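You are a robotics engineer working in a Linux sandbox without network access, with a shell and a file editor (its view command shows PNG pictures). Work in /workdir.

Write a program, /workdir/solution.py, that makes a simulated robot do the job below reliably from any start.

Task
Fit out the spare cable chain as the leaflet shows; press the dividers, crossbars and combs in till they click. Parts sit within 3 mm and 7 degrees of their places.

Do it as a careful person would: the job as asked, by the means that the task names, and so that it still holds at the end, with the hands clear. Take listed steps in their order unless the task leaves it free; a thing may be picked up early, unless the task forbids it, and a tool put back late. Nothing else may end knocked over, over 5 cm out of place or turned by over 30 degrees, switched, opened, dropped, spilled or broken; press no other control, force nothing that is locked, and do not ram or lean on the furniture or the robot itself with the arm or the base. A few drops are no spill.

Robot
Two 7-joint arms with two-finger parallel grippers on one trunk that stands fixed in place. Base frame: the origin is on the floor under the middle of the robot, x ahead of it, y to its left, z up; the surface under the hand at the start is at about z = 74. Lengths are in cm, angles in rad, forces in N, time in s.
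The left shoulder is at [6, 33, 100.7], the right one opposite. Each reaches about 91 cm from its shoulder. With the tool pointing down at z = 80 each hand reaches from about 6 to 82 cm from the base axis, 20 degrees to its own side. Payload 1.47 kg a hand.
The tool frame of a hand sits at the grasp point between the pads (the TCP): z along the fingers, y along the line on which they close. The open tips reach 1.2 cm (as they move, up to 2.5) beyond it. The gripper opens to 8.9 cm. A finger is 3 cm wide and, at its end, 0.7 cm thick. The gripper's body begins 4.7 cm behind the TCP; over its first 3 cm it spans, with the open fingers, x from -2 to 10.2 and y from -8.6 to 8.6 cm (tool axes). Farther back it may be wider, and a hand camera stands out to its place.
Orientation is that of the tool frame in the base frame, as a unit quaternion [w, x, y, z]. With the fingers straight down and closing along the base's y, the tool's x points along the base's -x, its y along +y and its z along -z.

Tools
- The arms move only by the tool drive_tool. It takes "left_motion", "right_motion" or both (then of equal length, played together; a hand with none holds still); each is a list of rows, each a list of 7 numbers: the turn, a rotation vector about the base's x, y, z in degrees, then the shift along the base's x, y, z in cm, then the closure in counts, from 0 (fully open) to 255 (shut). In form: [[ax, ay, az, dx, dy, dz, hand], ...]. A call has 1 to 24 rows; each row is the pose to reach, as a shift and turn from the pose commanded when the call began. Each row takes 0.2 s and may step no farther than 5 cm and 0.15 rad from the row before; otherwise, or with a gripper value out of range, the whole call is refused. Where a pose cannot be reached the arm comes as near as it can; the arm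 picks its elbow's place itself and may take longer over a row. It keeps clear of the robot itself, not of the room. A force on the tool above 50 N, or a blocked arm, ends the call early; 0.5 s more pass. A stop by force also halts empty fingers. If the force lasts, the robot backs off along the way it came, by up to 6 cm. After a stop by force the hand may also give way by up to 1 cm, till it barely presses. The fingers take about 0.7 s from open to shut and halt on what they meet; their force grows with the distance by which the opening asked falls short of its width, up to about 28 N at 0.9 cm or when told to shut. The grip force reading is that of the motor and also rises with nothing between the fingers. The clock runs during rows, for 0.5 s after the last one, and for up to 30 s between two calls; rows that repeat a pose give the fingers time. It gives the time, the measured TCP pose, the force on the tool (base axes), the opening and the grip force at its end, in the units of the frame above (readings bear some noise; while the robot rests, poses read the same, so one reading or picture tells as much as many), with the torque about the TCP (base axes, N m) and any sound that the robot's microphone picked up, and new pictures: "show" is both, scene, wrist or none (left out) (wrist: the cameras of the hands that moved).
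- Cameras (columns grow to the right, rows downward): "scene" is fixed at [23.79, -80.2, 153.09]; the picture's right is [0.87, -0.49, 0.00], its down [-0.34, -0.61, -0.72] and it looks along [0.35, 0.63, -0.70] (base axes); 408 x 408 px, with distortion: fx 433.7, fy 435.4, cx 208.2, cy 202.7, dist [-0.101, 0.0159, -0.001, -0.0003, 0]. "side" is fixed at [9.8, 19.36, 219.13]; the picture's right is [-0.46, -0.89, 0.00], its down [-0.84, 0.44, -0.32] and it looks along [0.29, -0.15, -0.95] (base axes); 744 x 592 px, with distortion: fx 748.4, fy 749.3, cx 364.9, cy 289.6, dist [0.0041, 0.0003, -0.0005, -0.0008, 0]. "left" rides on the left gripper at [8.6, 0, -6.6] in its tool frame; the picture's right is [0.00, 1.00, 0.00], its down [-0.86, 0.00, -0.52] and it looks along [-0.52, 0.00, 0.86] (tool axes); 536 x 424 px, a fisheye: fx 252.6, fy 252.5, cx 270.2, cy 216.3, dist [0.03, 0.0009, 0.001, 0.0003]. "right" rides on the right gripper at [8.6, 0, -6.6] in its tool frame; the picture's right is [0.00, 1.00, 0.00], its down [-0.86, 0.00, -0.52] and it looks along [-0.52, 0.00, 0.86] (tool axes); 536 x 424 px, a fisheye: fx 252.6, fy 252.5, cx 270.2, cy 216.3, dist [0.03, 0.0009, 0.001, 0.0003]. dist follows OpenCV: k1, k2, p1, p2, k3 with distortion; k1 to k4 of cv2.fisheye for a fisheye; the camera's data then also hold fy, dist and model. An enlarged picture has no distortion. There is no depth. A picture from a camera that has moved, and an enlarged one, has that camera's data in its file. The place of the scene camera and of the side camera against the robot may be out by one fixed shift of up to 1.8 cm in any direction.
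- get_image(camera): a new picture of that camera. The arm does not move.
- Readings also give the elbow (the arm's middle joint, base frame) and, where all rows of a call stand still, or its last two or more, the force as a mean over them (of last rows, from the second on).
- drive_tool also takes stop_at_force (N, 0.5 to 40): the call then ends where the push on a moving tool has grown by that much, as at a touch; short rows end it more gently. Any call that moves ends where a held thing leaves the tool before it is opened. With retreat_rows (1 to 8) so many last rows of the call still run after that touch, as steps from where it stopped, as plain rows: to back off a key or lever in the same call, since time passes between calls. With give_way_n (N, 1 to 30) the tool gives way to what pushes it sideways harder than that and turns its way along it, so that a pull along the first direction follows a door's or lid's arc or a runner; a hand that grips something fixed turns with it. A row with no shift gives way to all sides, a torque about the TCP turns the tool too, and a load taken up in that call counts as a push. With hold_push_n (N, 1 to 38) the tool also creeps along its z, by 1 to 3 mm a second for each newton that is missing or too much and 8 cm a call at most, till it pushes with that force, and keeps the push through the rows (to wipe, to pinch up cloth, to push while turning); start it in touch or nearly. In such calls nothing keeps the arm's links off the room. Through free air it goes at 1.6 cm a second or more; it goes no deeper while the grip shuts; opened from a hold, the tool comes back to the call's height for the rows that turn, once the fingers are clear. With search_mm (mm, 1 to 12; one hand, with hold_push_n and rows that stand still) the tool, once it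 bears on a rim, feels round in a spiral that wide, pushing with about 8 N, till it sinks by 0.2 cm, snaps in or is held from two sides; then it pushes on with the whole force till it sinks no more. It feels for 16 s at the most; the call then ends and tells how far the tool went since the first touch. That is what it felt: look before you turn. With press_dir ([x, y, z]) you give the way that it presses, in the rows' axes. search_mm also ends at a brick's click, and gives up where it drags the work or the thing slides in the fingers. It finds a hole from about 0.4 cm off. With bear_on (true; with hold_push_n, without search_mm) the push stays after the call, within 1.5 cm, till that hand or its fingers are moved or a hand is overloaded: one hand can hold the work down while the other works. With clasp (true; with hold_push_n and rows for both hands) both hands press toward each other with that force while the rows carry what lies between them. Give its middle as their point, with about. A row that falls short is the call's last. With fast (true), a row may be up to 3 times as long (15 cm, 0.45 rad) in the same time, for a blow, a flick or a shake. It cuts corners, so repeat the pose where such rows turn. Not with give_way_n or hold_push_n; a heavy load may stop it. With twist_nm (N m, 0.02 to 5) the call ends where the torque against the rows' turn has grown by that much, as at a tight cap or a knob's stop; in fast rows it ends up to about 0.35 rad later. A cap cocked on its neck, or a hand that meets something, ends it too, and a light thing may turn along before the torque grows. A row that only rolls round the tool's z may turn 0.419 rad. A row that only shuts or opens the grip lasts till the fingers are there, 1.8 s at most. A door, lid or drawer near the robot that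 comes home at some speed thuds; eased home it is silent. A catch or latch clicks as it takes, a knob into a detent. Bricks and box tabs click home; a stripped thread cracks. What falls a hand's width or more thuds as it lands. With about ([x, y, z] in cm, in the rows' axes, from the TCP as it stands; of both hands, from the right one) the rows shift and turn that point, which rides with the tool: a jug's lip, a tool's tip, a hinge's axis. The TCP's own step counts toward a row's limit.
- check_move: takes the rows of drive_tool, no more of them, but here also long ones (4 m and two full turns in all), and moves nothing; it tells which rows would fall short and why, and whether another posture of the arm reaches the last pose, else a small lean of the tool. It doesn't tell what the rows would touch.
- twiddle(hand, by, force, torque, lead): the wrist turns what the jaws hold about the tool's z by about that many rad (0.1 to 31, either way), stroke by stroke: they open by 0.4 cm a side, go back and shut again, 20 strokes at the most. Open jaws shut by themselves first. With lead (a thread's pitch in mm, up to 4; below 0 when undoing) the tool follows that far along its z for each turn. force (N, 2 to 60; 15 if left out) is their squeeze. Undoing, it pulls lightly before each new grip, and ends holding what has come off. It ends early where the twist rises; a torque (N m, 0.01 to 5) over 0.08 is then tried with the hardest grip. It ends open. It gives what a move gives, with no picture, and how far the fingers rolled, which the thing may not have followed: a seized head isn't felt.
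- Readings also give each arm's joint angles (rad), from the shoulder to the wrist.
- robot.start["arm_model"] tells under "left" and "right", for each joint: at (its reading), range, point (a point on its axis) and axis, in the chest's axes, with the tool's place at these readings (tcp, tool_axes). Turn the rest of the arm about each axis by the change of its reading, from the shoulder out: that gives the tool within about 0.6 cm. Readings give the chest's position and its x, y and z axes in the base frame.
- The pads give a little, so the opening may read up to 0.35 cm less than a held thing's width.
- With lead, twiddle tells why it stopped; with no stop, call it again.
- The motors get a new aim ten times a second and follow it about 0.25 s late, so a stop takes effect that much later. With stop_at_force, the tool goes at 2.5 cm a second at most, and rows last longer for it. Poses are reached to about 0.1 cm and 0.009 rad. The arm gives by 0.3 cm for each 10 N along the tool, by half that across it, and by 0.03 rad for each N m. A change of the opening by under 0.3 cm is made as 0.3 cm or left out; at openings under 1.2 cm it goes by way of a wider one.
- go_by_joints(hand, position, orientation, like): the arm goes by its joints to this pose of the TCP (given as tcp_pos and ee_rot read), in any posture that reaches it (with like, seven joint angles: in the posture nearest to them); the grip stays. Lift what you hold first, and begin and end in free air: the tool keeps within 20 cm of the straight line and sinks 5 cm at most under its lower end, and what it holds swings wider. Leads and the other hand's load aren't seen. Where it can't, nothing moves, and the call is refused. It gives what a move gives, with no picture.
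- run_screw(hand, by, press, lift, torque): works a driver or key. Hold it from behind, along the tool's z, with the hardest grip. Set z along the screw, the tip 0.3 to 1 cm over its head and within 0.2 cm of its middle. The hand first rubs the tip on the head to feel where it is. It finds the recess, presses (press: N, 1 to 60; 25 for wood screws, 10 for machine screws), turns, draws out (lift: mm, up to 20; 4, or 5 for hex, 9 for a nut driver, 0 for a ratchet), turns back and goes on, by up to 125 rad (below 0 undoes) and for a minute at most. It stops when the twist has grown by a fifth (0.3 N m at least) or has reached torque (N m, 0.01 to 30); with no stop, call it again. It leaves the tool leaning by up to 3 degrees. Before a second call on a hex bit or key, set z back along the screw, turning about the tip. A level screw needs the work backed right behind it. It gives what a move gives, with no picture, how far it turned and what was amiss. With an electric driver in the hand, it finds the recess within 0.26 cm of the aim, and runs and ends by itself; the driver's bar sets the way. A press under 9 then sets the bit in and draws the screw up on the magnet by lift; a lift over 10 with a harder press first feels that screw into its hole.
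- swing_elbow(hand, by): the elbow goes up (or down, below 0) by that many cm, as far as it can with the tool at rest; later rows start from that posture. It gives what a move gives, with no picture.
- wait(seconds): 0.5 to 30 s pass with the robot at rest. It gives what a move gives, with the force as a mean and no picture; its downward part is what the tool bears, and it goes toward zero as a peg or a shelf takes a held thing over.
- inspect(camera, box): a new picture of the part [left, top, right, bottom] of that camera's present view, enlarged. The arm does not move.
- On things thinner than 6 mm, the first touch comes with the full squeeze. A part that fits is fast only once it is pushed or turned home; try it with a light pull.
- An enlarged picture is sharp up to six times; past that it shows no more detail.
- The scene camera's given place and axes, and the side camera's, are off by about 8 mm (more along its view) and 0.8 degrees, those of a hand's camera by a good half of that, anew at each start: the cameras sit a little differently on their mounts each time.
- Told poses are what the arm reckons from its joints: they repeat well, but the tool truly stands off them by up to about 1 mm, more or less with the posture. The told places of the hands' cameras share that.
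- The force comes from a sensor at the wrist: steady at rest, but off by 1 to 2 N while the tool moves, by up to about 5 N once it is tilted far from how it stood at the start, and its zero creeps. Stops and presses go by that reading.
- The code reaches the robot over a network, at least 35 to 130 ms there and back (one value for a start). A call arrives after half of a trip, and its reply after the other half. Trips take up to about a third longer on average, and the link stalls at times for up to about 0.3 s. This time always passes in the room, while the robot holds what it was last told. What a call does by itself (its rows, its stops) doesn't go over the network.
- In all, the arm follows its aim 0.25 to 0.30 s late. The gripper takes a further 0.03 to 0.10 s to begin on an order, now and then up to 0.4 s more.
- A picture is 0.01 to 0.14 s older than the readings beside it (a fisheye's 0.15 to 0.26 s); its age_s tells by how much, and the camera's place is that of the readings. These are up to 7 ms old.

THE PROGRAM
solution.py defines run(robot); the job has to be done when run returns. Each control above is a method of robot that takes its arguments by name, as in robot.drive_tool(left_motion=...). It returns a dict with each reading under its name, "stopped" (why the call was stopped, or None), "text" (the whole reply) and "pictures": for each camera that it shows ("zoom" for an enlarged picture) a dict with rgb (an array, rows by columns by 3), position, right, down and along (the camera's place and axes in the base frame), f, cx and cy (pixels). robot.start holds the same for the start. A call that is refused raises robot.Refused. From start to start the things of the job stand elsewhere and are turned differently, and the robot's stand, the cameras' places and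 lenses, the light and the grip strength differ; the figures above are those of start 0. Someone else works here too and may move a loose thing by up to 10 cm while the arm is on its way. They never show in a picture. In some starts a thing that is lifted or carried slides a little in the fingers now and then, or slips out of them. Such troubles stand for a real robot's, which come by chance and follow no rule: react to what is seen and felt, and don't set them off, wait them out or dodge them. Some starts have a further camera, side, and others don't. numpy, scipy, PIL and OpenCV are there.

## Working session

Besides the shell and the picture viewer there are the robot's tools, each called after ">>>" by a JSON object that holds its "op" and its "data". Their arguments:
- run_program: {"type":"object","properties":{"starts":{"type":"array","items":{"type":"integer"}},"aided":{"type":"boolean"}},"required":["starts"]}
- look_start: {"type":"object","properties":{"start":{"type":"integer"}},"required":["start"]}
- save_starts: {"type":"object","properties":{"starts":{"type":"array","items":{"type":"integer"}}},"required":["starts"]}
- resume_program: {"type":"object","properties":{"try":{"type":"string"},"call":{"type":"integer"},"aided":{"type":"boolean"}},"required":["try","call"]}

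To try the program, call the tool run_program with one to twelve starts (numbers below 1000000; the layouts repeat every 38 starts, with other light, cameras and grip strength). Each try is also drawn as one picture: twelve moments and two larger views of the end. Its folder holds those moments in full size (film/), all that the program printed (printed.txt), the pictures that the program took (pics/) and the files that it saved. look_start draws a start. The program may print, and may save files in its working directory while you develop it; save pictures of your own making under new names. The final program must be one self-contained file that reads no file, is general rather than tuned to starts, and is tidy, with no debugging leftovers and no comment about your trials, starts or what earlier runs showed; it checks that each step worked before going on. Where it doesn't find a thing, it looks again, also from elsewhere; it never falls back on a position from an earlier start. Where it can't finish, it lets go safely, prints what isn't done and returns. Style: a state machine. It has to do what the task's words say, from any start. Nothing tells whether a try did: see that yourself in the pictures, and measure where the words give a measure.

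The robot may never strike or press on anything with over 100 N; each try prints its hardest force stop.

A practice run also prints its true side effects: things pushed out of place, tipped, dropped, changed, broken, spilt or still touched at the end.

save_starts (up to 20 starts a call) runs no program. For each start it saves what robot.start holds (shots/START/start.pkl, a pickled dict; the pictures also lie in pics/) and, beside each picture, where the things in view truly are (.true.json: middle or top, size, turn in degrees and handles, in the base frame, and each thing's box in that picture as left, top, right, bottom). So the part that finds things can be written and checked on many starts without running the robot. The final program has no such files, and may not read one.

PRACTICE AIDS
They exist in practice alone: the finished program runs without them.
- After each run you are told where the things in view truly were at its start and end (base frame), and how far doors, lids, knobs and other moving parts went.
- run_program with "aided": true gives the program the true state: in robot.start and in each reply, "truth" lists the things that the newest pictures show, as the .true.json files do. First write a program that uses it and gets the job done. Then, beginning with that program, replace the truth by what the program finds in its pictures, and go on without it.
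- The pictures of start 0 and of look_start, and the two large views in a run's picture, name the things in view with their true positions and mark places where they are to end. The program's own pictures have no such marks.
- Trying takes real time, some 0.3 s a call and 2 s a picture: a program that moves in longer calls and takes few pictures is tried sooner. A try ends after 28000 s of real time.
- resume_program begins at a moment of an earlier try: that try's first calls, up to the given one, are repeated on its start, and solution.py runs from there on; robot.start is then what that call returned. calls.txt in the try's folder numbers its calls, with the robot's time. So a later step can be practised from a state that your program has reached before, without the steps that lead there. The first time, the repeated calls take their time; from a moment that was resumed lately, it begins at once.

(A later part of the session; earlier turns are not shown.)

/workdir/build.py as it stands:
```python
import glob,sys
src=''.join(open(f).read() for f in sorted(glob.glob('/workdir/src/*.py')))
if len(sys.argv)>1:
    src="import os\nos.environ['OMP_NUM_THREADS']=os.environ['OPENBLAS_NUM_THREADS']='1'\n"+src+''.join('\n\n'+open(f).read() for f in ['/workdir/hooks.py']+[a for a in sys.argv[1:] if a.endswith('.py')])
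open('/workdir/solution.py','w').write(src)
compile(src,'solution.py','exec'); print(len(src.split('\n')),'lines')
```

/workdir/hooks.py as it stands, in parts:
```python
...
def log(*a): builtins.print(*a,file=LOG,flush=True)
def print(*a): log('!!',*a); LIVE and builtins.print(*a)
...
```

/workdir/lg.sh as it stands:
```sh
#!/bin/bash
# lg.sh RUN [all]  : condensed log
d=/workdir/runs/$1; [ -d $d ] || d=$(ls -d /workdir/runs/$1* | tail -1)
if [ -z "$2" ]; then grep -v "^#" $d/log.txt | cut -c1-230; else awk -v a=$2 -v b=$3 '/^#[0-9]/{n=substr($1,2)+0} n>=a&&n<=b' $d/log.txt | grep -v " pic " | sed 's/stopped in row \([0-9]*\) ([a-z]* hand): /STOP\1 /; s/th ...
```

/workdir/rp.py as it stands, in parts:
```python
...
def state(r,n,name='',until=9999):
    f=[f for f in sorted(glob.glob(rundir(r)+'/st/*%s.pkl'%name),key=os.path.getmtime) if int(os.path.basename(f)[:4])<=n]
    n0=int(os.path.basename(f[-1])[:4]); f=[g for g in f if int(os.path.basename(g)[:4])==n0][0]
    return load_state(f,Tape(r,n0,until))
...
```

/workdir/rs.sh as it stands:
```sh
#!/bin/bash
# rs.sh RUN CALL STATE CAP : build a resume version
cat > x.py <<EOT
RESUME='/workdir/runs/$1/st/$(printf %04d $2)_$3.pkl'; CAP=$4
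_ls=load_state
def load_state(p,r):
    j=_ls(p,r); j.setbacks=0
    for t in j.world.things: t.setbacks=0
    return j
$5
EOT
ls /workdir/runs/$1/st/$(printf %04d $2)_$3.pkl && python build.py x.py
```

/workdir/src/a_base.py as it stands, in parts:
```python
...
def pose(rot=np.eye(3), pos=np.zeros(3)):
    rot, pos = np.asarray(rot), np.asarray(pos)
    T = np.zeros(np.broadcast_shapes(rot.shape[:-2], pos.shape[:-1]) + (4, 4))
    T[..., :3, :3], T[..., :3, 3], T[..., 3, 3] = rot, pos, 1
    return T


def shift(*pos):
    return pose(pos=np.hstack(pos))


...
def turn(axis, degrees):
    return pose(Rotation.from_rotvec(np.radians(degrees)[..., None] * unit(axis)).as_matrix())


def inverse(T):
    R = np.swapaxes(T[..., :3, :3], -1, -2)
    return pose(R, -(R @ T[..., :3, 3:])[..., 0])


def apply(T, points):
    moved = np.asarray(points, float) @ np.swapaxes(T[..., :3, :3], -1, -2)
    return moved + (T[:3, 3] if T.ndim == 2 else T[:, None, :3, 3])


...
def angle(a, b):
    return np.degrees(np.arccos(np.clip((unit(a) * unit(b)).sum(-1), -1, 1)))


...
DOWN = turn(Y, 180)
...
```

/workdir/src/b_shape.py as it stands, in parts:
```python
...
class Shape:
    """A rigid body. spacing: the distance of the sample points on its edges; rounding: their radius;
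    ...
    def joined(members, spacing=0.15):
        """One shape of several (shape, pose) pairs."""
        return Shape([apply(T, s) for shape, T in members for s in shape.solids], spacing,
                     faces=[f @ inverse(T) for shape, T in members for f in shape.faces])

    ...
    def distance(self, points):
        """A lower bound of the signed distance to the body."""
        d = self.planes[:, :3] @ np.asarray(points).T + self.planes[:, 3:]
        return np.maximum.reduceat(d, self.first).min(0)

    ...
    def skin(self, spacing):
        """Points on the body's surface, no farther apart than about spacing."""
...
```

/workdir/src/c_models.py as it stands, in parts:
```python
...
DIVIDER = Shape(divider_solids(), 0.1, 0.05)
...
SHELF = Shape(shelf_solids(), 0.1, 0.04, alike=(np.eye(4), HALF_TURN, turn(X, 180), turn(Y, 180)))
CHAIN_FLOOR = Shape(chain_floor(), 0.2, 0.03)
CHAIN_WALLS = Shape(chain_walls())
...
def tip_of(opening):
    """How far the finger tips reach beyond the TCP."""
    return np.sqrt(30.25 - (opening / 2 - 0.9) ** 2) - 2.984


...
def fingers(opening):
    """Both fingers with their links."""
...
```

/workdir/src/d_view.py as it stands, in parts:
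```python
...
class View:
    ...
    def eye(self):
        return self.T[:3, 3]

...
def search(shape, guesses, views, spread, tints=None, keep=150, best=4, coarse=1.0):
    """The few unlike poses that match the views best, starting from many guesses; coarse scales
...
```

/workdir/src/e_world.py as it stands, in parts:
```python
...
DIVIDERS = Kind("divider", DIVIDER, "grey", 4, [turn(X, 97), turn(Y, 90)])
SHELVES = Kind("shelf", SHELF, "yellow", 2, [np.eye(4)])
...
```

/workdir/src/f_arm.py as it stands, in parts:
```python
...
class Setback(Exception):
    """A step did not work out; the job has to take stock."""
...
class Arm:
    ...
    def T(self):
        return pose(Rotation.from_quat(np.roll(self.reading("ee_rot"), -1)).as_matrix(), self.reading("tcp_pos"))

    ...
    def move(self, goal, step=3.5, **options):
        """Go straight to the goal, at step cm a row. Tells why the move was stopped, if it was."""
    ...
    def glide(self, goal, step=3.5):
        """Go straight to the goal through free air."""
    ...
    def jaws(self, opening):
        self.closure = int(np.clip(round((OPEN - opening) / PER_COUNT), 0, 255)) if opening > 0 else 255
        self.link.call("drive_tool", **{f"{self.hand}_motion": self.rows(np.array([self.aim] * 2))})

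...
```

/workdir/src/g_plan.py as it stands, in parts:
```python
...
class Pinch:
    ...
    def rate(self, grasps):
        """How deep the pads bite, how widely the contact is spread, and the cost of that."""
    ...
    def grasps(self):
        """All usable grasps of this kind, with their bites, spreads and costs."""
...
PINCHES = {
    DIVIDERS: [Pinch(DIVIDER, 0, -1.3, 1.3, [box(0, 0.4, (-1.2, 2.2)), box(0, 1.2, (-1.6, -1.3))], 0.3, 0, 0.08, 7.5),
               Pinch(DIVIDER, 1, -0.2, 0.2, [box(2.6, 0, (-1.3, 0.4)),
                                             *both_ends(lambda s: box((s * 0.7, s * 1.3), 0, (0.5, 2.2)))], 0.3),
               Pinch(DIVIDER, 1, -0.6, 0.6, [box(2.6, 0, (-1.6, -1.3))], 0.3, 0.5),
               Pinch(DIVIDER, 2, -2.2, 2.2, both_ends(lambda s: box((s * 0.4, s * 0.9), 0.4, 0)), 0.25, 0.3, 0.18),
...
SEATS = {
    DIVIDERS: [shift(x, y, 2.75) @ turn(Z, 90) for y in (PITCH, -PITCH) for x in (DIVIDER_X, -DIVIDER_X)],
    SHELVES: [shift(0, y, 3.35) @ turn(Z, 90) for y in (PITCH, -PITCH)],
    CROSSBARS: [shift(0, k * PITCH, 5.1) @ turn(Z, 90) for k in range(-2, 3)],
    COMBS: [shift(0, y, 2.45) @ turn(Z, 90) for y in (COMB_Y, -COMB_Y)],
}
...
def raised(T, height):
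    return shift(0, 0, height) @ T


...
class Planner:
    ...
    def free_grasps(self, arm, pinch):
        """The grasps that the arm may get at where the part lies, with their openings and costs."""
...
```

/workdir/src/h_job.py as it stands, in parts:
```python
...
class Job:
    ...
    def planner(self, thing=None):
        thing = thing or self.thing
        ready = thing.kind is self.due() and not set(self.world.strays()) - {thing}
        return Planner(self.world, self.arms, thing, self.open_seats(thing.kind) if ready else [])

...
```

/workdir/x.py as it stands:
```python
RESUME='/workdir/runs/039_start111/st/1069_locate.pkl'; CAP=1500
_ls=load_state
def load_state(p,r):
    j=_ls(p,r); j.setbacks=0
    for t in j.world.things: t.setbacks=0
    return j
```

```bash
cd /workdir && for i in $(seq 100 111); do echo "$i: $(grep -c '^!!' runs/039_start$i/log.txt) $(tail -1 runs/039_start$i/log.txt) | $(grep '^== align \(comb\|shelf\)' runs/039_start$i/log.txt | awk '{printf "%s:%s ",$3,$5}')"; done
```

```text
100: 1 END cpu 126 calls 903 pics 182 clicks 11 | shelf:373 shelf:433 comb:824 comb:881 
101: 2 END cpu 96 calls 811 pics 171 clicks 11 | shelf:375 shelf:432 comb:709 comb:788 
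102: 2 END cpu 108 calls 875 pics 181 clicks 12 | shelf:352 shelf:408 comb:761 comb:853 
103: 2 END cpu 99 calls 849 pics 178 clicks 11 | shelf:453 shelf:507 comb:768 comb:827 
104: 5 END cpu 138 calls 986 pics 195 clicks 11 | shelf:556 shelf:611 comb:907 comb:968 
105: 1 END cpu 78 calls 788 pics 166 clicks 11 | shelf:374 shelf:430 comb:708 comb:767 
106: 2 END cpu 100 calls 850 pics 176 clicks 11 | shelf:379 shelf:433 comb:765 comb:825 
107: 2 END cpu 107 calls 809 pics 171 clicks 11 | shelf:366 shelf:424 comb:729 comb:788 
108: 2 END cpu 93 calls 781 pics 165 clicks 11 | shelf:379 shelf:437 comb:697 comb:759 
109: 1 END cpu 133 calls 966 pics 193 clicks 11 | shelf:530 shelf:586 comb:869 comb:945 
110: 2 END cpu 121 calls 919 pics 188 clicks 11 | shelf:522 shelf:577 comb:837 comb:898 
111: 4 END cpu 172 calls 1682 pics 316 clicks 13 | shelf:426 shelf:480 comb:810 comb:1030 
```

```bash
cd /workdir && for i in 100 105 109 108 101; do echo "-- $i"; ./lg.sh 039_start$i | grep -B3 '^!!' | grep '^!!\|^==' | cut -c1-150; done; ls runs/039_start105/st | awk -F_ '$1>700' | tr '\n' ' '
```

```text
-- 100
== pick comb call 774 cpu 113 setbacks 0.5
!! pick: the right hand has lost what it held
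-- 105
== pick divider call 200 cpu 31 setbacks 0
!! pick: the right hand has lost what it held
-- 109
== pick comb call 811 cpu 114 setbacks 0
!! pick: the jaws shut to 0.0 cm on the comb, not to 3.8
-- 108
== insert divider call 120 cpu 29 setbacks 0
!! insert: the divider does not go in
== recover divider call 125 cpu 29 setbacks 1
== measure divider call 129 cpu 29 setbacks 1
!! measure: the divider is not seen in the hand
-- 101
== measure crossbar call 584 cpu 68 setbacks 0
== carry crossbar call 586 cpu 69 setbacks 0
!! carry: the left arm was stopped: stopped (left hand): the held thing left the tool; the commanded pose is now the measured one
== pick comb call 736 cpu 87 setbacks 0
!! pick: the right hand has lost what it held
0705_measure.pkl 0707_carry.pkl 0708_align.pkl 0715_insert.pkl 0717_press.pkl 0723_let_go.pkl 0726_check.pkl 0728_choose.pkl 0728_locate.pkl 0736_decide.pkl 0736_pick.pkl 0747_measure.pkl 0749_hand_over.pkl 0764_measure.pkl 0766_carry.pkl 0767_align.pkl 0774_insert.pkl 0776_press.pkl 0781_let_go.pkl 0784_check.pkl 0786_choose.pkl 0786_finish.pkl 
```

```bash
cd /workdir && cat > xp.txt <<'EOT'
XDONE=set()
_ins=Job.insert
def insert(self):
    k=self.thing.kind; a=self.arm
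    if k.name in XWHAT and k.name not in XDONE:
        XDONE.add(k.name); log('!! XDROP',k.name)
        dx,dy,dz,tilt,spin=XWHAT[k.name]
        part=self.world.chain@self.seat; s=-np.sign(self.seat[1,3]) or 1
        goal=shift(part[:3,3]+[dx,s*dy,dz])@turn(Z,spin)@turn(X,-s*tilt)@pose(part[:3,:3])@inverse(a.hold)
        a.glide(raised(goal,2)); a.move(goal,0.3,stop_at_force=3); a.jaws(a.opening+1.5); a.move(raised(a.aim,3)); a.jaws(0)
        raise Setback('let go for practice')
    return _ins(self)
Job.insert=insert
EOT
ls runs/039_start100/st | awk -F_ '$1>360 && $1<400' | tr '\n' ' '; ./rs.sh 039_start100 373 align 2000 "$(cat xp.txt)
XWHAT={'shelf':(0,3.1,-0.5,0,0),'comb':(0,2.0,1.0,25,0)}"
```

```text
0370_measure.pkl 0372_carry.pkl 0373_align.pkl 0380_insert.pkl 0388_let_go.pkl 0391_check.pkl 0393_choose.pkl 0393_locate.pkl /workdir/runs/039_start100/st/0373_align.pkl
2625 lines
```

>>> {"op": "resume_program", "data": {"try": "039_start100", "call": 373}}

```text
start 100: the program ran to its end; ended at 1848 s after 884 calls; force stops 0; side effects: none; picture: runs/041_start100/film.png
truly, at the start (base frame, cm): chain shelf middle [61.1, -24.4, 76.1], turned -102.0 degrees; chain shelf middle [59.7, -30.8, 76.1], turned -102.0 degrees; chain divider middle [60.6, -3.0, 75.6], turned -162.0 degrees; chain divider middle [48.2, -0.5, 74.4], turned -121.0 degrees; chain divider middle [58.2, -6.7, 75.3], turned 179.0 degrees; chain divider middle [70.3, -15.3, 74.4], turned -150.0 degrees; chain crossbar middle [85.7, 42.8, 74.7], turned 17.0 degrees; chain crossbar middle [34.6, 38.5, 74.7], turned -36.0 degrees; chain crossbar middle [48.7, 36.0, 74.7], turned -81.0 degrees; chain crossbar middle [73.2, 32.4, 74.7], turned 25.0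 degrees; chain crossbar middle [76.5, 47.4, 74.7], turned -2.0 degrees; tie comb middle [40.6, 12.8, 74.6], turned -140.0 degrees; tie comb middle [87.8, -25.7, 74.6], turned 154.0 degrees; divider holder middle [53.8, -26.2, 74.9], turned -102.0 degrees
truly, at the end (base frame, cm): chain shelf middle [61.1, -24.4, 76.1], turned -102.0 degrees; chain shelf middle [59.8, 13.1, 74.6], turned 83.0 degrees; chain divider middle [59.7, 16.2, 76.8], turned 90.0 degrees; chain divider middle [59.7, 3.8, 76.8], turned 90.0 degrees; chain divider middle [63.3, 16.2, 76.8], turned 90.0 degrees; chain divider middle [63.3, 3.8, 76.8], turned 90.0 degrees; chain crossbar middle [85.7, 42.8, 74.7], turned 17.0 degrees; chain crossbar middle [34.6, 38.5, 74.7], turned -36.0 degrees; chain crossbar middle [48.7, 36.0, 74.7], turned -81.0 degrees; chain crossbar middle [73.2, 32.4, 74.7], turned 25.0 degrees; chain crossbar middle [76.5, 47.4, 74.7], turned -2.0 degrees; tie comb middle [40.6, 12.8, 74.6], turned -140.0 degrees; tie comb middle [87.8, -25.7, 74.6], turned 154.0 degrees; divider holder middle [53.8, -26.2, 74.9], turned -102.0 degrees
insert: let go for practice
Not done: 2 x shelf
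Not done: 5 x crossbar
Not done: 2 x comb
```

```bash
cd /workdir && ./lg.sh 041_start100 | grep -v "refit_chain\|== locate\|== decide\|verify" | cut -c1-170 | head -70; ./lg.sh 041_start100 395 440 | cut -c1-200
```

```text
== align shelf call 373 cpu 0 setbacks 0
    see 0.95 n166 d[-0.03  0.01 -0.03] r[-0.  -0.1  0. ] hold [-0.03  0.01  1.16]  (0.1s)
== insert shelf call 381 cpu 1 setbacks 0
!! XDROP shelf
!! insert: let go for practice
== recover shelf call 386 cpu 1 setbacks 1
    relocate True 0.91 d[ 0.07 -0.12  0.4 ] r[-0.1  0.3 -0.1] at [62.   13.04 74.63] tilt 180  (0.5s)
    pick None (0.7s)
    nudge ('cost 34.0', 'right', 'drag', array([-1.2, -0.3]), 'tilt 12', 'moves', array([-1.2, -0.3]), 'turn 0') (1.7s)
== nudge shelf call 397 cpu 4 setbacks 1
    relocate True 0.74 d[0.13 0.13 0.  ] r[ -0.7 179.9  -0.1] at [60.86 12.83 74.63] tilt 0  (0.9s)
    pick None (0.0s)
    nudge ('cost 35.3', 'right', 'drag', array([2.5, 0. ]), 'tilt 15', 'moves', array([2.5, 0. ]), 'turn 0') (1.6s)
== nudge shelf call 420 cpu 7 setbacks 1.5
    relocate True 0.78 d[-0.14  0.02  0.02] r[-2.7 -0.3 -0. ] at [63.17 12.85 74.65] tilt 3  (0.5s)
    pick None (0.0s)
    nudge ('cost 34.2', 'right', 'drag', array([-2.4,  0.6]), 'tilt 15', 'moves', array([-2.4,  0.6]), 'turn 0') (1.5s)
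== nudge shelf call 444 cpu 10 setbacks 2.0
    relocate True 0.82 d[ 0.34 -0.02  0.03] r[  0.3  -1.7 179.9] at [61.27 13.43 74.67] tilt 4  (0.4s)
    pick None (0.0s)
    nudge ('cost 34.8', 'right', 'drag', array([1.5, 0. ]), 'tilt 18', 'moves', array([ 1.6, -0.2]), 'turn 12') (1.5s)
== nudge shelf call 469 cpu 13 setbacks 2.5
    relocate True 0.91 d[-0.37 -0.11 -0.05] r[   0.3    5.8 -176.4] at [62.62 13.05 74.63] tilt 0  (0.6s)
    pick None (0.0s)
    nudge ('cost 34.8', 'left', 'drag', array([-2.5,  0. ]), 'tilt 16', 'moves', array([-2.5,  0. ]), 'turn 0') (1.5s)
== nudge shelf call 492 cpu 15 setbacks 3.0
    relocate True 0.91 d[ 0.39  0.01 -0.01] r[   0.1   -0.1 -178.2] at [60.46 13.06 74.61] tilt 0  (0.4s)
    pick None (0.0s)
    nudge ('cost 34.7', 'left', 'drag', array([1.5, 0. ]), 'tilt 3', 'moves', array([1.5, 0.1]), 'turn 6') (1.4s)
== nudge shelf call 512 cpu 18 setbacks 3.5
    relocate True 0.90 d[-0.15 -0.06  0.02] r[   0.    -0.  -177.1] at [61.91 13.15 74.63] tilt 0  (0.5s)
    pick None (0.0s)
    nudge ('cost 36.2', 'right', 'drag', array([-2.5,  0. ]), 'tilt 16', 'moves', array([-2.5,  0. ]), 'turn 0') (1.5s)
== nudge shelf call 533 cpu 20 setbacks 4.0
    relocate True 0.91 d[ 0.17  0.01 -0.  ] r[  -0.1   -0.1 -177.2] at [59.55 13.16 74.63] tilt 0  (0.5s)
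    pick None (0.0s)
    nudge ('cost 36.6', 'left', 'drag', array([1.5, 0. ]), 'tilt 2', 'moves', array([ 1.4, -0.1]), 'turn 6') (1.5s)
== nudge shelf call 556 cpu 23 setbacks 4.5
    relocate True 0.91 d[-0.12 -0.03  0.01] r[  0.1   0.  179.5] at [60.89 13.06 74.64] tilt 0  (0.5s)
    pick None (0.0s)
    nudge ('cost 35.6', 'right', 'drag', array([2.5, 0. ]), 'tilt 17', 'moves', array([2.5, 0. ]), 'turn 0') (1.4s)
== nudge shelf call 577 cpu 25 setbacks 5.0
    relocate True 0.91 d[-0.2   0.11 -0.03] r[0.  0.  0.3] at [62.16 13.17 74.62] tilt 0  (0.4s)
    pick None (0.0s)
    nudge ('cost 36.4', 'right', 'drag', array([-1. , -0.3]), 'tilt 12', 'moves', array([-1. , -0.3]), 'turn 0') (1.5s)
== nudge shelf call 599 cpu 27 setbacks 5.5
    relocate True 0.91 d[0.1  0.12 0.01] r[-0.1 -0.   0.2] at [61.26 13.02 74.62] tilt 0  (0.5s)
    pick None (0.0s)
    nudge ('cost 37.7', 'right', 'drag', array([-1.4,  0.4]), 'tilt 25', 'moves', array([-1.5,  0.4]), 'turn 3') (1.5s)
== nudge shelf call 623 cpu 30 setbacks 6.0
    relocate True 0.92 d[ 0.16 -0.01 -0.01] r[  0.    0.1 179.4] at [59.94 13.37 74.62] tilt 0  (0.5s)
    pick None (0.0s)
    nudge ('cost 40.6', 'right', 'drag', array([-0.8,  0. ]), 'tilt 20', 'moves', array([-0.8, -0.1]), 'turn 6') (1.6s)
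== nudge shelf call 646 cpu 33 setbacks 6.5
    relocate True 0.67 d[ 0.19 -0.05  0.46] r[-168.7  -14.6   20.8] at [59.2  13.21 75.07] tilt 163  (1.7s)
    pick None (0.0s)
    nudge ('cost 16.3', 'left', 'drag', array([ 3.9, -1. ]), 'tilt 15', 'moves', array([ 3.8, -1.1]), 'turn 8') (1.6s)
== nudge shelf call 670 cpu 37 setbacks 7.0
    relocate True 0.91 d[-3.32  1.07 -1.26] r[169.9  18.1 -22.6] at [59.73 13.17 74.63] tilt 0  (0.9s)
    relocate True 0.91 d[ 0.01  0.02 -0.01] r[  0.    0.  179.9] at [59.74 13.18 74.62] tilt 0  (0.5s)
    pick None (0.0s)
    nudge ('cost 45.3', 'right', 'drag', array([1.2, 0.3]), 'tilt 20', 'moves', array([1.2, 0.3]), 'turn 0') (1.5s)
== nudge shelf call 698 cpu 40 setbacks 7.75
    relocate True 0.92 d[-0.11 -0.18 -0.  ] r[ 0.  -0.   1.8] at [60.86 13.34 74.62] tilt 0  (0.5s)
    pick None (0.0s)
    nudge ('cost 38.9', 'left', 'drag', array([-1.2, -0.3]), 'tilt 19', 'moves', array([-1.2, -0.3]), 'turn 2') (1.4s)
== nudge shelf call 722 cpu 43 setbacks 8.25
    relocate True 0.79 d[ 0.09 -0.03  0.07] r[  -0.1   -0.8 -179.4] at [59.7  12.95 74.69] tilt 1  (0.4s)
    pick None (0.0s)
    nudge ('cost 47.0', 'right', 'drag', array([0.9, 0.5]), 'tilt 23', 'moves', array([0.9, 0.5]), 'turn 0') (1.4s)
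#395 552 drive l 3  [53.77, 15.03, 91.55] F [-0.6, 1.2, 0.1] w 1.08 0.0 
    refit_chain True 0.87 n673 moved [-0.3  -0.03  0.02] now [61.6  10.02 74.03] r[-0.  -0.   0.1] (0.2s)
    relocate True 0.91 d[ 0.07 -0.12  0.4 ] r[-0.1  0.3 -0.1] at [62.   13.04 74.63] tilt 180  (0.5s)
== decide shelf call 397 cpu 2 setbacks 1
    pick None (0.7s)
    nudge ('cost 34.0', 'right', 'drag', array([-1.2, -0.3]), 'tilt 12', 'moves', array([-1.2, -0.3]), 'turn 0') (1.7s)
== nudge shelf call 397 cpu 4 setbacks 1
#398 558 go_by l 0  [36.14, 39.97, 99.97] F [-0.6, 0.7, 0.2] w 1.08 0.1 
#399 561 go_by r 0  [61.71, 12.14, 89.0] F [0.3, 0.6, 0.6] w 3.36 0.0 
#400 562 drive r 2  [61.7, 12.04, 88.93] F [0.1, 0.5, 0.4] w 0.0 22.6 
#401 564 drive r 1  [61.68, 12.08, 86.4] F [0.1, 0.6, 0.2] w 0.0 22.6 
    verify 0.93 n192 d[ 0.07 -0.09 -0.  ] r[-0.3 -0.9  0.2]  (0.0s)
#404 567 drive r 2  [62.78, 12.41, 80.56] F [0.2, 0.3, 0.0] w 0.0 22.4 
#405 569 drive r 9 {sf: 4} [63.34, 12.61, 78.11] F [-0.1, 0.6, 0.5] w 0.0 22.6 
#406 572 drive r 11 {sf: 3} [63.45, 12.74, 77.49] F [0.0, 0.3, 1.4] w 0.0 22.6 STOP11 force
#407 574 drive r 7 {'hold_push_n': 4, 'press_dir': [0, 0, -1], sf: 10} [62.33, 12.45, 77.47] F [1.6, 0.6, 4.4] w 0.0 22.5 
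#408 575 drive r 1 {'hold_push_n': 4, 'press_dir': [0, 0, -1], sf: 10} [62.18, 12.38, 77.47] F [1.0, 1.2, 3.3] w 0.0 22.3 
#409 576 drive r 1  [62.09, 12.39, 77.51] F [0.7, 0.7, 2.5] w 0.0 22.3 
#410 577 drive r 2  [61.31, 11.99, 81.26] F [0.3, 0.3, 0.5] w 0.0 22.4 
#411 578 drive r 1  [61.43, 12.15, 81.5] F [-0.1, 0.2, 0.2] w 0.0 22.4 
== locate shelf call 411 cpu 5 setbacks 1.5
#412 579 drive r 3  [61.33, 12.01, 89.0] F [0.1, 0.5, 0.0] w 0.0 22.7 
#413 582 go_by r 0  [35.97, -40.03, 100.08] F [0.2, 0.8, 0.6] w 0.0 22.4 
#414 585 go_by l 0  [56.18, 16.87, 92.9] F [-0.4, 0.9, 0.2] w 1.08 0.1 
#415 586 drive l 1  [56.17, 16.87, 92.88] F [-0.4, 0.9, 0.3] w 1.08 0.1 
#418 589 drive l 3  [65.22, 16.9, 92.84] F [-0.7, 0.8, 0.4] w 1.08 0.1 
    refit_chain True 0.93 n672 moved [-0.01  0.02 -0.02] now [61.6  10.03 74.01] r[-0.  -0.   0.1] (0.2s)
    relocate True 0.74 d[0.13 0.13 0.  ] r[ -0.7 179.9  -0.1] at [60.86 12.83 74.63] tilt 0  (0.9s)
== decide shelf call 420 cpu 6 setbacks 1.5
    pick None (0.0s)
    nudge ('cost 35.3', 'right', 'drag', array([2.5, 0. ]), 'tilt 15', 'moves', array([2.5, 0. ]), 'turn 0') (1.6s)
== nudge shelf call 420 cpu 7 setbacks 1.5
#421 595 go_by l 0  [36.01, 40.03, 100.0] F [-0.6, 0.8, 0.3] w 1.08 0.0 
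#422 600 go_by r 0  [57.61, 12.09, 89.08] F [0.2, 0.3, 0.3] w 0.0 22.5 
#423 601 drive r 2  [57.61, 12.09, 89.08] F [0.3, 0.3, 0.3] w 0.0 22.8 
#424 602 drive r 1  [57.55, 12.14, 86.27] F [0.4, 0.8, 0.6] w 0.0 22.9 
    verify 0.88 n63 d[-0.29  0.04 -0.06] r[0.  1.1 0.6]  (0.0s)
#427 605 drive r 2  [58.82, 12.67, 80.35] F [0.3, 0.3, 0.7] w 0.0 22.5 
#428 606 drive r 1  [58.89, 12.57, 80.46] F [-0.1, 0.3, 0.0] w 0.0 23.0 
#429 609 drive r 9 {sf: 4} [59.45, 12.89, 77.99] F [0.1, 0.3, 0.3] w 0.0 22.5 
#430 611 drive r 11 {sf: 3} [59.63, 12.97, 77.54] F [0.1, 0.2, 1.1] w 0.0 22.8 STOP10 force
#431 615 drive r 13 {'hold_push_n': 4, 'press_dir': [0, 0, -1], sf: 10} [62.07, 13.01, 77.52] F [0.0, 1.2, 4.0] w 0.0 22.0 
#432 615 drive r 1 {'hold_push_n': 4, 'press_dir': [0, 0, -1], sf: 10} [62.08, 13.0, 77.52] F [-0.6, 1.0, 4.4] w 0.0 21.6 
#433 616 drive r 1  [62.09, 12.98, 77.52] F [-0.3, 1.2, 3.3] w 0.0 21.9 
#434 617 drive r 2  [61.2, 12.49, 81.4] F [0.1, 0.4, -0.1] w 0.0 22.7 
#435 618 drive r 1  [61.13, 12.6, 81.5] F [0.2, 0.6, 0.4] w 0.0 22.6 
== locate shelf call 435 cpu 8 setbacks 2.0
#436 620 drive r 3  [61.15, 12.6, 89.02] F [0.1, 0.3, 0.1] w 0.0 22.7 
#437 623 go_by r 0  [35.99, -40.03, 100.01] F [0.3, 0.8, 0.6] w 0.0 22.9 
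#438 625 go_by l 0  [61.53, 20.96, 92.0] F [-0.9, 1.0, 0.0] w 1.08 0.1 
#439 626 drive l 1  [61.55, 21.08, 91.96] F [-0.6, 0.9, 0.3] w 1.08 0.0 
```

```bash
cd /workdir && cat src/c_models.py; cat t21.py
```

```text
# ---------------------------------------------------------------------------
# The things of the job, and the gripper
# ---------------------------------------------------------------------------
PITCH = 6.2         # of the chain's links, which follow one another along its y axis
FLOOR = 1.2         # top of the links' floor bars over the table
COMB_Y = 18.75      # of the slots in the end brackets
DIVIDER_X = 1.8     # of the slots in the floor bars


def divider_solids():
    prongs = [prism([(s * 0.54, 0.4), (s * 1.3, 0.4), (s * 1.3, 2.2), (s * 0.76, 2.2), (s * 0.54, 1.8)],
                    1, (-0.2, 0.2)) for s in (-1, 1)]
    return [box(2.0, 0.88, (-2.2, -1.6)), box(2.6, 1.2, (-1.6, -1.3)), box(2.6, 0.4, (-1.3, 0.4)), *prongs]


def comb_solids():
    solids = [box(0.88, 6.0, (-1.9, -1.3)), box(1.2, 8.8, (-1.3, -0.1))]
    for y in 1.3 * np.arange(-3, 4):
        solids += [box(1.2, (y - 0.3, y + 0.3), (-0.1, 1.5)), box(1.2, (y - 0.5, y + 0.5), (1.5, 1.9))]
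    return solids


def crossbar_solids():
    return [box(2.2, 11.6, (0.0, 0.7))] + [box(1.8, (s * 4.4, s * 4.9), (-0.7, 0.0)) for s in (-1, 1)]


def shelf_solids():
    return [box(2.4, 3.0, 0.4)] + [box(1.0, (s * 1.5, s * 2.6), 0.4) for s in (-1, 1)]


def slab(xs, ys, zs, columns=(), rows=()):
    """A slab with a hole wherever one of the columns (from x, to x) crosses one of the rows."""
    x, y = [xs[0], *np.ravel(columns), xs[1]], [ys[0], *np.ravel(rows), ys[1]]
    return ([box(xs, y[k:k + 2], zs) for k in range(0, len(y), 2)]
            + [box(x[k:k + 2], row, zs) for row in rows for k in range(0, len(x), 2)])


def spans(middles, length):
    return [(m - length / 2, m + length / 2) for m in middles]


def chain_floor():
    solids = [box(14.8, 42, (0, 0.4))]
    for y in (-COMB_Y, *PITCH * np.arange(-2, 3), COMB_Y):
        slots = {PITCH: (spans((-DIVIDER_X, DIVIDER_X), 1.0), spans([y], 2.1)),
                 COMB_Y: (spans([0], 6.12), spans([y], 1.0))}.get(abs(y), ())
        solids += slab((-5, 5), (y - 1.6, y + 1.6), (0.41, FLOOR), *slots)
    return solids


def chain_walls():
    solids = []
    for side in (-1, 1):
        x = (side * 5.0, side * 5.8)
        for y in PITCH * np.arange(-2, 3):
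            solids.append(box(x, (y - 1.18, y + 1.18), (0.4, 5.1)))
        for y in PITCH * np.arange(-1.5, 2):
            solids.append(box(x, (y - 1.92, y + 1.92), (0.4, 5.8)))
        for s in (-1, 1):
            outline = [(13.58, 0.4), (20.35, 0.4), (20.35, 2.5), (17.45, 5.8), (13.58, 5.8)]
            solids.append(prism([(s * y, z) for y, z in outline], 0, x))
    return solids


def divider_holder_solids():
    ribs = [box((s * 2.8, s * 3.85), (3.5, 10.1), (0.87, 1.9)) for s in (-1, 1)]
    pockets = slab((-7.5, 7.5), (-10.5, 2.2), (0.87, 1.6), spans((-3.3, 3.3), 2.2), spans((-7.5, -1.0), 1.05))
    return [box(15, 21, (0, 0.87)), *pockets, *ribs]


def rounded(half, front, back, radius, both):
    """Outline (x, z) of a plate with round corners at its front, or at both ends."""
    t = np.linspace(0, np.pi / 2, 5)
    side = list(zip(half - radius * (1 - np.sin(t)), front - radius * (1 - np.cos(t))))
    side += [(x, front + back - z) for x, z in side[::-1]] if both else [(half, back)]
    return side + [(-x, z) for x, z in side[::-1]]


DIVIDER = Shape(divider_solids(), 0.1, 0.05)
COMB = Shape(comb_solids(), 0.15, 0.05)
CROSSBAR = Shape(crossbar_solids(), 0.15, 0.06)
SHELF = Shape(shelf_solids(), 0.1, 0.04, alike=(np.eye(4), HALF_TURN, turn(X, 180), turn(Y, 180)))
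CHAIN_FLOOR = Shape(chain_floor(), 0.2, 0.03)
CHAIN_WALLS = Shape(chain_walls())
DIVIDER_HOLDER = Shape(divider_holder_solids(), 0.3, 0.03)
COMB_HOLDER = Shape([box(27, 5, (0, 1.0)),
                     *slab((-13.5, 13.5), (-2.5, 2.5), (1.0, 1.7), spans((-7, 7), 6.2), spans([0], 1.05))], 0.3, 0.03)
FINGER_TIP = Shape([prism(rounded(1.47, -0.12, -3.86, 0.29, True), 1, (0, 0.2)),
                    prism(rounded(1.59, 0, -3.99, 0.38, False), 1, (0.2, 0.7))])
LEAFLET = Shape([box(19.3, 42, (0, 0.4)),
                 prism([(-9.65, 0.4), (9.25, 26.5), (9.65, 26.2), (-9.1, 0.4)], 1, (-21, 21))], 0.5)

OPEN = 8.89         # the gripper's widest opening
PER_COUNT = 0.035   # and how much it closes for each count
MOUNT = frame([-0.517, 0, 0.856], [-0.856, 0, -0.517], [8.6, 0, -6.6])      # of a hand's camera, as built
PALM = Shape([box(4.6, 10.4, (-8, -4.6)), prism([(-2.3, -5), (2.3, -5), (3.7, -15), (-3.7, -15)], 1, (-5.2, 5.2)),
              box((-5.6, 0), 3.4, (-12, -8.3)),
              np.vstack([apply(MOUNT, box(3.2, 3.2, (-3.0, 0.1))), box((2, 4), 3.2, (-15, -11))]),
              prism(5 * np.c_[np.cos(np.arange(8) * np.pi / 4), np.sin(np.arange(8) * np.pi / 4)], 2, (-30, -15))])


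def tip_of(opening):
    """How far the finger tips reach beyond the TCP."""
    return np.sqrt(30.25 - (opening / 2 - 0.9) ** 2) - 2.984


@lru_cache(maxsize=32)
def finger_tips(opening):
    side = shift(0, opening / 2, tip_of(opening))
    lean = turn(Y, -0.14)
    return Shape.joined([(FINGER_TIP, lean @ side), (FINGER_TIP, lean @ HALF_TURN @ side)], 0.08)


@lru_cache(maxsize=64)
def fingers(opening):
    """Both fingers with their links."""
    y, z = opening / 2, tip_of(opening)
    knee = np.array([5.35, -3.9]) + opening * np.array([0.365, -0.3])
    links = [(y + 0.5, z - 3.9), (y + 1.7, z - 3.9), knee + [0, 0.5], knee - [0, 0.9], (5.2, -10), (1.4, -7.5)]
    side = [box(3.18, (y, y + 0.7), (z - 4, z - 0.38)),
            prism(rounded(1.59, z, z - 0.5, 0.38, False), 1, (y, y + 0.7)),
            box(1.58, (y + 0.7, y + 1.39), (z - 4, z - 1.14)),
            box(2.9, (y + 0.5, y + 1.7), (z - 5.1, z - 3.9)),
            prism([(y + 0.5, z - 4.5), (y + 1.7, z - 4.5), (2.6, -7.5), (1.4, -7.5)], 0, (-1.8, 1.8)),
            prism(links, 0, (-0.8, 0.8))]
    return Shape(side + [apply(HALF_TURN, solid) for solid in side])


def gripper(T, opening):
    return [(fingers(round(opening, 1)), T), (PALM, T)]
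# shelf in gap experiments
exec(open('rp.py').read())
for a in sys.argv[1:]:
    r,n=a.split(':'); job=state(r,int(n),'decide'); t=job.thing; t.misses=[]; t.jams=[]; t.setbacks=0
    L=inverse(job.world.chain)@t.T
    log(r,n,t.kind.name,L[:3,3],'y axis',L[:3,1],'tilt',angle(t.T[:3,2],Z),t.place)
    for sp,step,turning in ((0.25,0.3,15),(0.08,0.15,7.5),(0.05,0.1,5)):
        p=Pinch(SHELF, 1, -2.6, 2.6, [box(1.0, 0, 0.4)], step,0,sp,turning); PINCHES[SHELVES][1]=p
        P=job.planner()
        for dx in (0,-L[0,3]):
            T0=t.T.copy(); t.T=job.world.chain@shift(dx,0,0)@L
            for arm in job.arms:
                g,b,f,e,o=P.free_grasps(arm,p)
                k=np.argsort(f+e)[:3]
                log('  ',sp,len(p.grasps[0]),'dx %.1f'%dx,arm.hand,len(g),[(round(b[i],2),round(f[i],1),round(e[i],1),round(angle((t.T@g[i])[:3,2],-Z))) for i in k])
            t.T=T0
```

```bash
cd /workdir && sed -n 1,110p src/e_world.py
```

```text
# ---------------------------------------------------------------------------
# What stands and lies on the table
# ---------------------------------------------------------------------------
TABLE = 74.0
AREA = np.array([[15.0, -66.0], [102.0, 68.0]])     # corners of a field that holds the table's top
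PLANAR = [0.002, 0.002, 0.2, 1.5, 1.5, 0.05]        # play of a thing that stands on it
PATCH_CELL = 0.25
LEVELS = (1.2, 3.0, 5.8)                            # heights over the table at which parts are looked for


class Kind:
    """A sort of thing. rests: the ways in which it lies on a flat top."""

    def __init__(self, name, shape, colour, count, rests=()):
        self.name, self.shape, self.colour, self.count, self.rests = name, shape, colour, count, rests


DIVIDERS = Kind("divider", DIVIDER, "grey", 4, [turn(X, 97), turn(Y, 90)])
SHELVES = Kind("shelf", SHELF, "yellow", 2, [np.eye(4)])
CROSSBARS = Kind("crossbar", CROSSBAR, "blue", 5, [np.eye(4), turn(Y, 180), turn(Y, 90)])
COMBS = Kind("comb", COMB, "orange", 2, [turn(Y, 90)])
PARTS = (SHELVES, COMBS, CROSSBARS, DIVIDERS)
FIXTURES = (Kind("leaflet", LEAFLET, None, 1), Kind("divider holder", DIVIDER_HOLDER, "wood", 1),
            Kind("comb holder", COMB_HOLDER, "wood", 1))


class Thing:
    def __init__(self, kind, T):
        self.kind, self.shape, self.T = kind, kind.shape, T
        self.seat = None        # once it is fitted
        self.shaken = False     # whether it may have come loose since
        self.setbacks = 0
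        self.misses = []        # the tool poses with which it could not be picked up
        self.jams = []          # the ways in which it could not be shoved

    @property
    def place(self):
        return self.T[:3, 3]


class Relief:
    """A height map of some bodies on the table."""
    CELL = 0.15

    def __init__(self, bodies, floor=TABLE):
        self.heights = np.full(np.ceil((AREA[1] - AREA[0]) / self.CELL).astype(int)[::-1], floor, np.float32)
        self.grown = {0: self.heights}
        for shape, T in bodies:
            for corners, faces in zip(shape.solids, shape.faces):
                tops = faces @ inverse(T)
                tops = tops[tops[:, 2] > 0.1]
                tops = -tops / tops[:, 2:3]
                corners = apply(T, corners)
                slopes = np.c_[tops[:, :2] * self.CELL, tops[:, :2] @ AREA[0] + tops[:, 3]]
                paint(self.heights, (corners[:, :2] - AREA[0]) / self.CELL,
                      np.vstack([slopes, [0, 0, corners[:, 2].max()]]))

    def clearance(self, points, margin=0.0):
        """How high the points lie over whatever is within margin of them sideways (below 0: pared by that much)."""
        cells = round(margin / self.CELL)
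        if cells not in self.grown:
            disc = cv2.getStructuringElement(cv2.MORPH_ELLIPSE, (2 * abs(cells) + 1,) * 2)
            self.grown[cells] = (cv2.dilate if cells > 0 else cv2.erode)(self.heights, disc)
        rows, columns = self.heights.shape
        u, v = (np.clip((points[..., k] - (AREA[0, k] - self.CELL / 2)) / self.CELL, 0, n - 1).astype(np.int32)
                for k, n in ((0, columns), (1, rows)))
        return points[..., 2] - self.grown[cells].take(v * columns + u)

    def settled(self, shape, poses):
        """The poses, raised or lowered till the shape rests on the relief."""
        poses = poses.copy()
        poses[:, 2, 3] -= self.clearance(apply(poses, shape.skin(shape.radius / 3))).min(1)
        return poses

    def rested(self, shape, T):
        """The pose, tipped and lowered till the shape bears on three points round its centre of mass."""
        points, middle = apply(T, shape.skin(shape.radius / 14)), apply(T, shape.middle)
        sunk = -self.clearance(points, -0.15)
        planes = ConvexHull(np.c_[(points - middle)[:, :2], sunk][sunk < 0.6], qhull_options="QJ").equations
        planes = planes[planes[:, 2] > 0.1]
        x, y, _, lift = -(planes / planes[:, 2:3])[np.argmax(planes[:, 3] / planes[:, 2])]
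        return shift(middle + lift * Z) @ twist([y, -x, 0, 0, 0, 0]) @ shift(-middle) @ T


def patches(views, colour, height, least):
    """The patches of a colour in the plane at that height, as arrays of points, the largest first."""
    xs, ys = (np.arange(a, b, PATCH_CELL) for a, b in AREA.T)
    grid = np.stack(np.broadcast_arrays(xs[:, None], ys, height), -1)
    tinted, seen = np.zeros((2, *grid.shape[:2]))
    for view in views:
        reach = view.on_plane(box((0, view.size[0]), (0, view.size[1]), 0)[:, :2], height)[:, :2]
        low, high = (np.maximum((bound - AREA[0]) / PATCH_CELL, 0).astype(int) for bound in (reach.min(0), reach.max(0)))
        part = np.s_[low[0]:high[0], low[1]:high[1]]
        if grid[part].size:
            shown = view.shows(grid[part])
            tinted[part] += shown * sample(view.tint(colour), view.project(grid[part]))
            seen[part] += shown
    mask = cv2.morphologyEx((tinted > 0.4 * seen + 0.01).astype(np.uint8), cv2.MORPH_OPEN, np.ones((2, 2), np.uint8))
    count, labels = cv2.connectedComponents(cv2.dilate(mask, np.ones((3, 3), np.uint8)))
    labels *= mask
    sizes = np.bincount(labels.ravel(), minlength=count) * PATCH_CELL ** 2
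    return [grid[labels == k] for k in 1 + np.argsort(-sizes[1:]) if sizes[k] >= least]


def rectangle(points, sides):
    """The pose of the rectangle (sides along its x and y) that covers most of the points, and their area."""
    best = (0, None)
    size = np.round(np.array(sides) / PATCH_CELL).astype(int)
```

```bash
cd /workdir && python - <<'E'
import glob,re,collections
C=collections.Counter(); n=0
for f in sorted(glob.glob('runs/0[23]*/log.txt')):
    t=open(f).read()
    if 'XDROP' in t or '== calibrate' not in t: continue
    n+=1; st=None
    for l in t.split('\n'):
        if l.startswith('=='): st=l.split()[1:3]
        if l.startswith('#') and 'left the tool' in l:
            m=re.search(r'\[([-\d.]+), ([-\d.]+), ([-\d.]+)\] F',l); C[tuple(st)]+=1; print(f[5:17],st,l.split()[2],m.groups())
print(n,C)
E
```

```text
021_start10/ ['pick', 'crossbar'] drive ('53.63', '23.1', '81.07')
022_start19/ ['pick', 'divider'] drive ('41.28', '-12.38', '80.4')
022_start19/ ['pick', 'comb'] drive ('75.05', '10.16', '79.65')
025_start20/ ['hand_over', 'divider'] drive ('47.41', '4.32', '94.29')
025_start34/ ['survey', 'call'] go_by ('70.44', '11.18', '89.0')
025_start36/ ['pick', 'comb'] drive ('82.64', '-32.44', '79.45')
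025_start4/l ['align', 'divider'] drive ('54.72', '-1.12', '82.05')
026_start1/l ['pick', 'divider'] drive ('41.35', '-4.37', '80.35')
026_start29/ ['pick', 'divider'] drive ('46.96', '9.08', '77.73')
026_start33/ ['pick', 'comb'] drive ('40.78', '-1.51', '80.77')
026_start9/l ['pick', 'comb'] drive ('56.4', '-1.24', '88.97')
026_start9/l ['carry', 'crossbar'] go_by ('54.46', '15.41', '89.28')
028_start14/ ['pick', 'crossbar'] drive ('65.73', '33.51', '81.81')
028_start26/ ['pick', 'divider'] drive ('46.27', '-4.65', '88.97')
028_start32/ ['hand_over', 'divider'] go_by ('55.62', '-17.51', '87.81')
028_start32/ ['pick', 'comb'] drive ('70.79', '27.49', '79.39')
029_start44/ ['lay', 'divider'] go_by ('44.06', '-9.67', '90.85')
029_start51/ ['carry', 'divider'] go_by ('54.27', '-6.08', '88.25')
029_start64/ ['align', 'divider'] drive ('59.74', '3.89', '88.75')
039_start100 ['pick', 'comb'] drive ('78.81', '-26.41', '79.35')
039_start101 ['carry', 'crossbar'] go_by ('60.82', '17.55', '89.52')
039_start101 ['pick', 'comb'] drive ('36.7', '-20.41', '80.56')
039_start103 ['hand_over', 'shelf'] go_by ('57.7', '-22.6', '95.21')
039_start104 ['hand_over', 'divider'] go_by ('36.03', '-40.02', '99.95')
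039_start105 ['pick', 'divider'] drive ('76.2', '-11.82', '80.37')
039_start106 ['carry', 'crossbar'] go_by ('61.14', '8.09', '88.9')
039_start107 ['pick', 'divider'] drive ('43.54', '10.8', '88.88')
039_start110 ['hand_over', 'divider'] go_by ('43.75', '-3.31', '91.6')
039_start110 ['carry', 'divider'] go_by ('63.17', '20.65', '89.04')
57 Counter({('pick', 'comb'): 7, ('pick', 'divider'): 6, ('hand_over', 'divider'): 4, ('carry', 'crossbar'): 3, ('pick', 'crossbar'): 2, ('align', 'divider'): 2, ('carry', 'divider'): 2, ('survey', 'call'): 1, ('lay', 'divider'): 1, ('hand_over', 'shelf'): 1})
```

```bash
cd /workdir && cat > t21.py <<'E'
# shelf in gap experiments
exec(open('rp.py').read())
for a in sys.argv[1:]:
    r,n=a.split(':'); job=state(r,int(n),'decide'); t=job.thing; t.misses=[]; t.jams=[]; t.setbacks=0
    L=inverse(job.world.chain)@t.T
    log(r,n,t.kind.name,L[:3,3],'y axis',L[:3,1],'tilt',angle(t.T[:3,2],Z),t.place)
    p=PINCHES[SHELVES][3]
    P=job.planner()
    for dx in (0,0.5,1,1.5,2,2.3):
        t.T=job.world.chain@shift(dx,3.1,0.61)@turn(Z,90)
        for arm in job.arms[:1]:
            g,b,f,e,o=P.free_grasps(arm,p)
            k=np.argsort(f+e)[:3]
            log('  ',len(p.grasps[0]),'dx %.1f'%dx,arm.hand,len(g),[(round(b[i],2),round(f[i],1),round(e[i],1),round(angle((t.T@g[i])[:3,2],-Z)),(t.T@g[i])[:3,3]-job.world.chain[:3,3]) for i in k])
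E
python t21.py 41_100:397
```

```text
41_100 397 shelf [0.4  3.02 0.6 ] y axis [-1. -0. -0.] tilt 179.9661431575497 [62.   13.04 74.63]
   2552 dx 0.0 left 0 []
   2552 dx 0.5 left 0 []
   2552 dx 1.0 left 0 []
   2552 dx 1.5 left 0 []
   2552 dx 2.0 left 0 []
   2552 dx 2.3 left 0 []
```

```bash
cd /workdir && cat > t25.py <<'E'
exec(open('rp.py').read())
obst=Shape.joined([(CHAIN_FLOOR,np.eye(4)),(CHAIN_WALLS,np.eye(4))]+[(DIVIDER,s) for s in SEATS[DIVIDERS]],0.1)
op=1.3
pts=fingers(op).skin(0.25); pts=pts[pts[:,2]>tip_of(op)-7]
R=np.random.default_rng(0)
def ev(p):
    sx,cx,roll,skew,yaw=p
    S=shift(sx,3.1,0.61)@turn(Z,90)
    T=shift(cx,3.1,0)@turn(Z,yaw)@turn(X,skew)@turn(Y,roll)@DOWN@shift(0,0,-tip_of(op))
    P=apply(T,pts); dz=0.46-P[:,2].min(); P[:,2]+=dz; T=shift(0,0,dz)@T
    up=P[:,2]>0.6
    d=obst.distance(P[up]).min()
    ds=SHELF.distance(apply(inverse(S),P)).min()
    g=inverse(S)@T
    bite=PINCHES[SHELVES][3].rate(g[None])[0][0]
    return min(d,ds),bite,d,ds
best=[]
for i in range(2500):
    p=np.array([R.uniform(0,2.35),0,R.uniform(-35,35),R.uniform(-10,10),R.uniform(-3,3)]); p[1]=p[0]+R.choice([-1,1])*R.uniform(2.9,4.3)
    if abs(p[1])>3.6: continue
    r=ev(p)
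    if r[1]>0.15: best.append((r[0],r[1],r[2],r[3],p))
best.sort(key=lambda e:-e[0])
for b in best[:12]: print(np.round(b[:4],2),b[4])
E
time python t25.py
```

```text
!! [-0.09  0.18 -0.09 -0.04] [ 2.32 -0.77 10.47 -2.99 -2.67]
!! [-0.1   0.23 -0.1   0.09] [ 2.34 -0.89 10.79 -0.76  0.4 ]
!! [-0.11  0.26 -0.11  0.11] [ 2.34 -1.3  31.43 -0.8   1.55]
!! [-0.12  0.19 -0.12  0.1 ] [  0.1    3.59 -10.27  -2.28   1.54]
!! [-0.12  0.2  -0.12 -0.05] [  0.19   3.24 -29.04   2.9    2.97]
!! [-0.13  0.17 -0.13 -0.06] [ 2.24 -0.8   9.6  -2.59  0.02]
!! [-0.13  0.27 -0.13  0.04] [ 1.88 -1.31 34.07  0.82 -1.53]
!! [-0.13  0.22 -0.13 -0.11] [ 0.09 -2.92  4.72  0.21  2.49]
!! [-0.13  0.16 -0.13  0.09] [ 0.25  3.52 -3.67  2.88 -2.16]
!! [-0.14  0.16 -0.13 -0.14] [ 0.01  2.92 -7.23  3.11 -0.11]
!! [-0.14  0.24 -0.07 -0.14] [ 1.98 -1.   12.25 -0.41  2.3 ]
!! [-0.14  0.18 -0.14  0.09] [ 0.49 -3.23 -0.33  0.98 -1.74]
real	0m11.738s
user	0m11.541s
sys	0m0.180s
```

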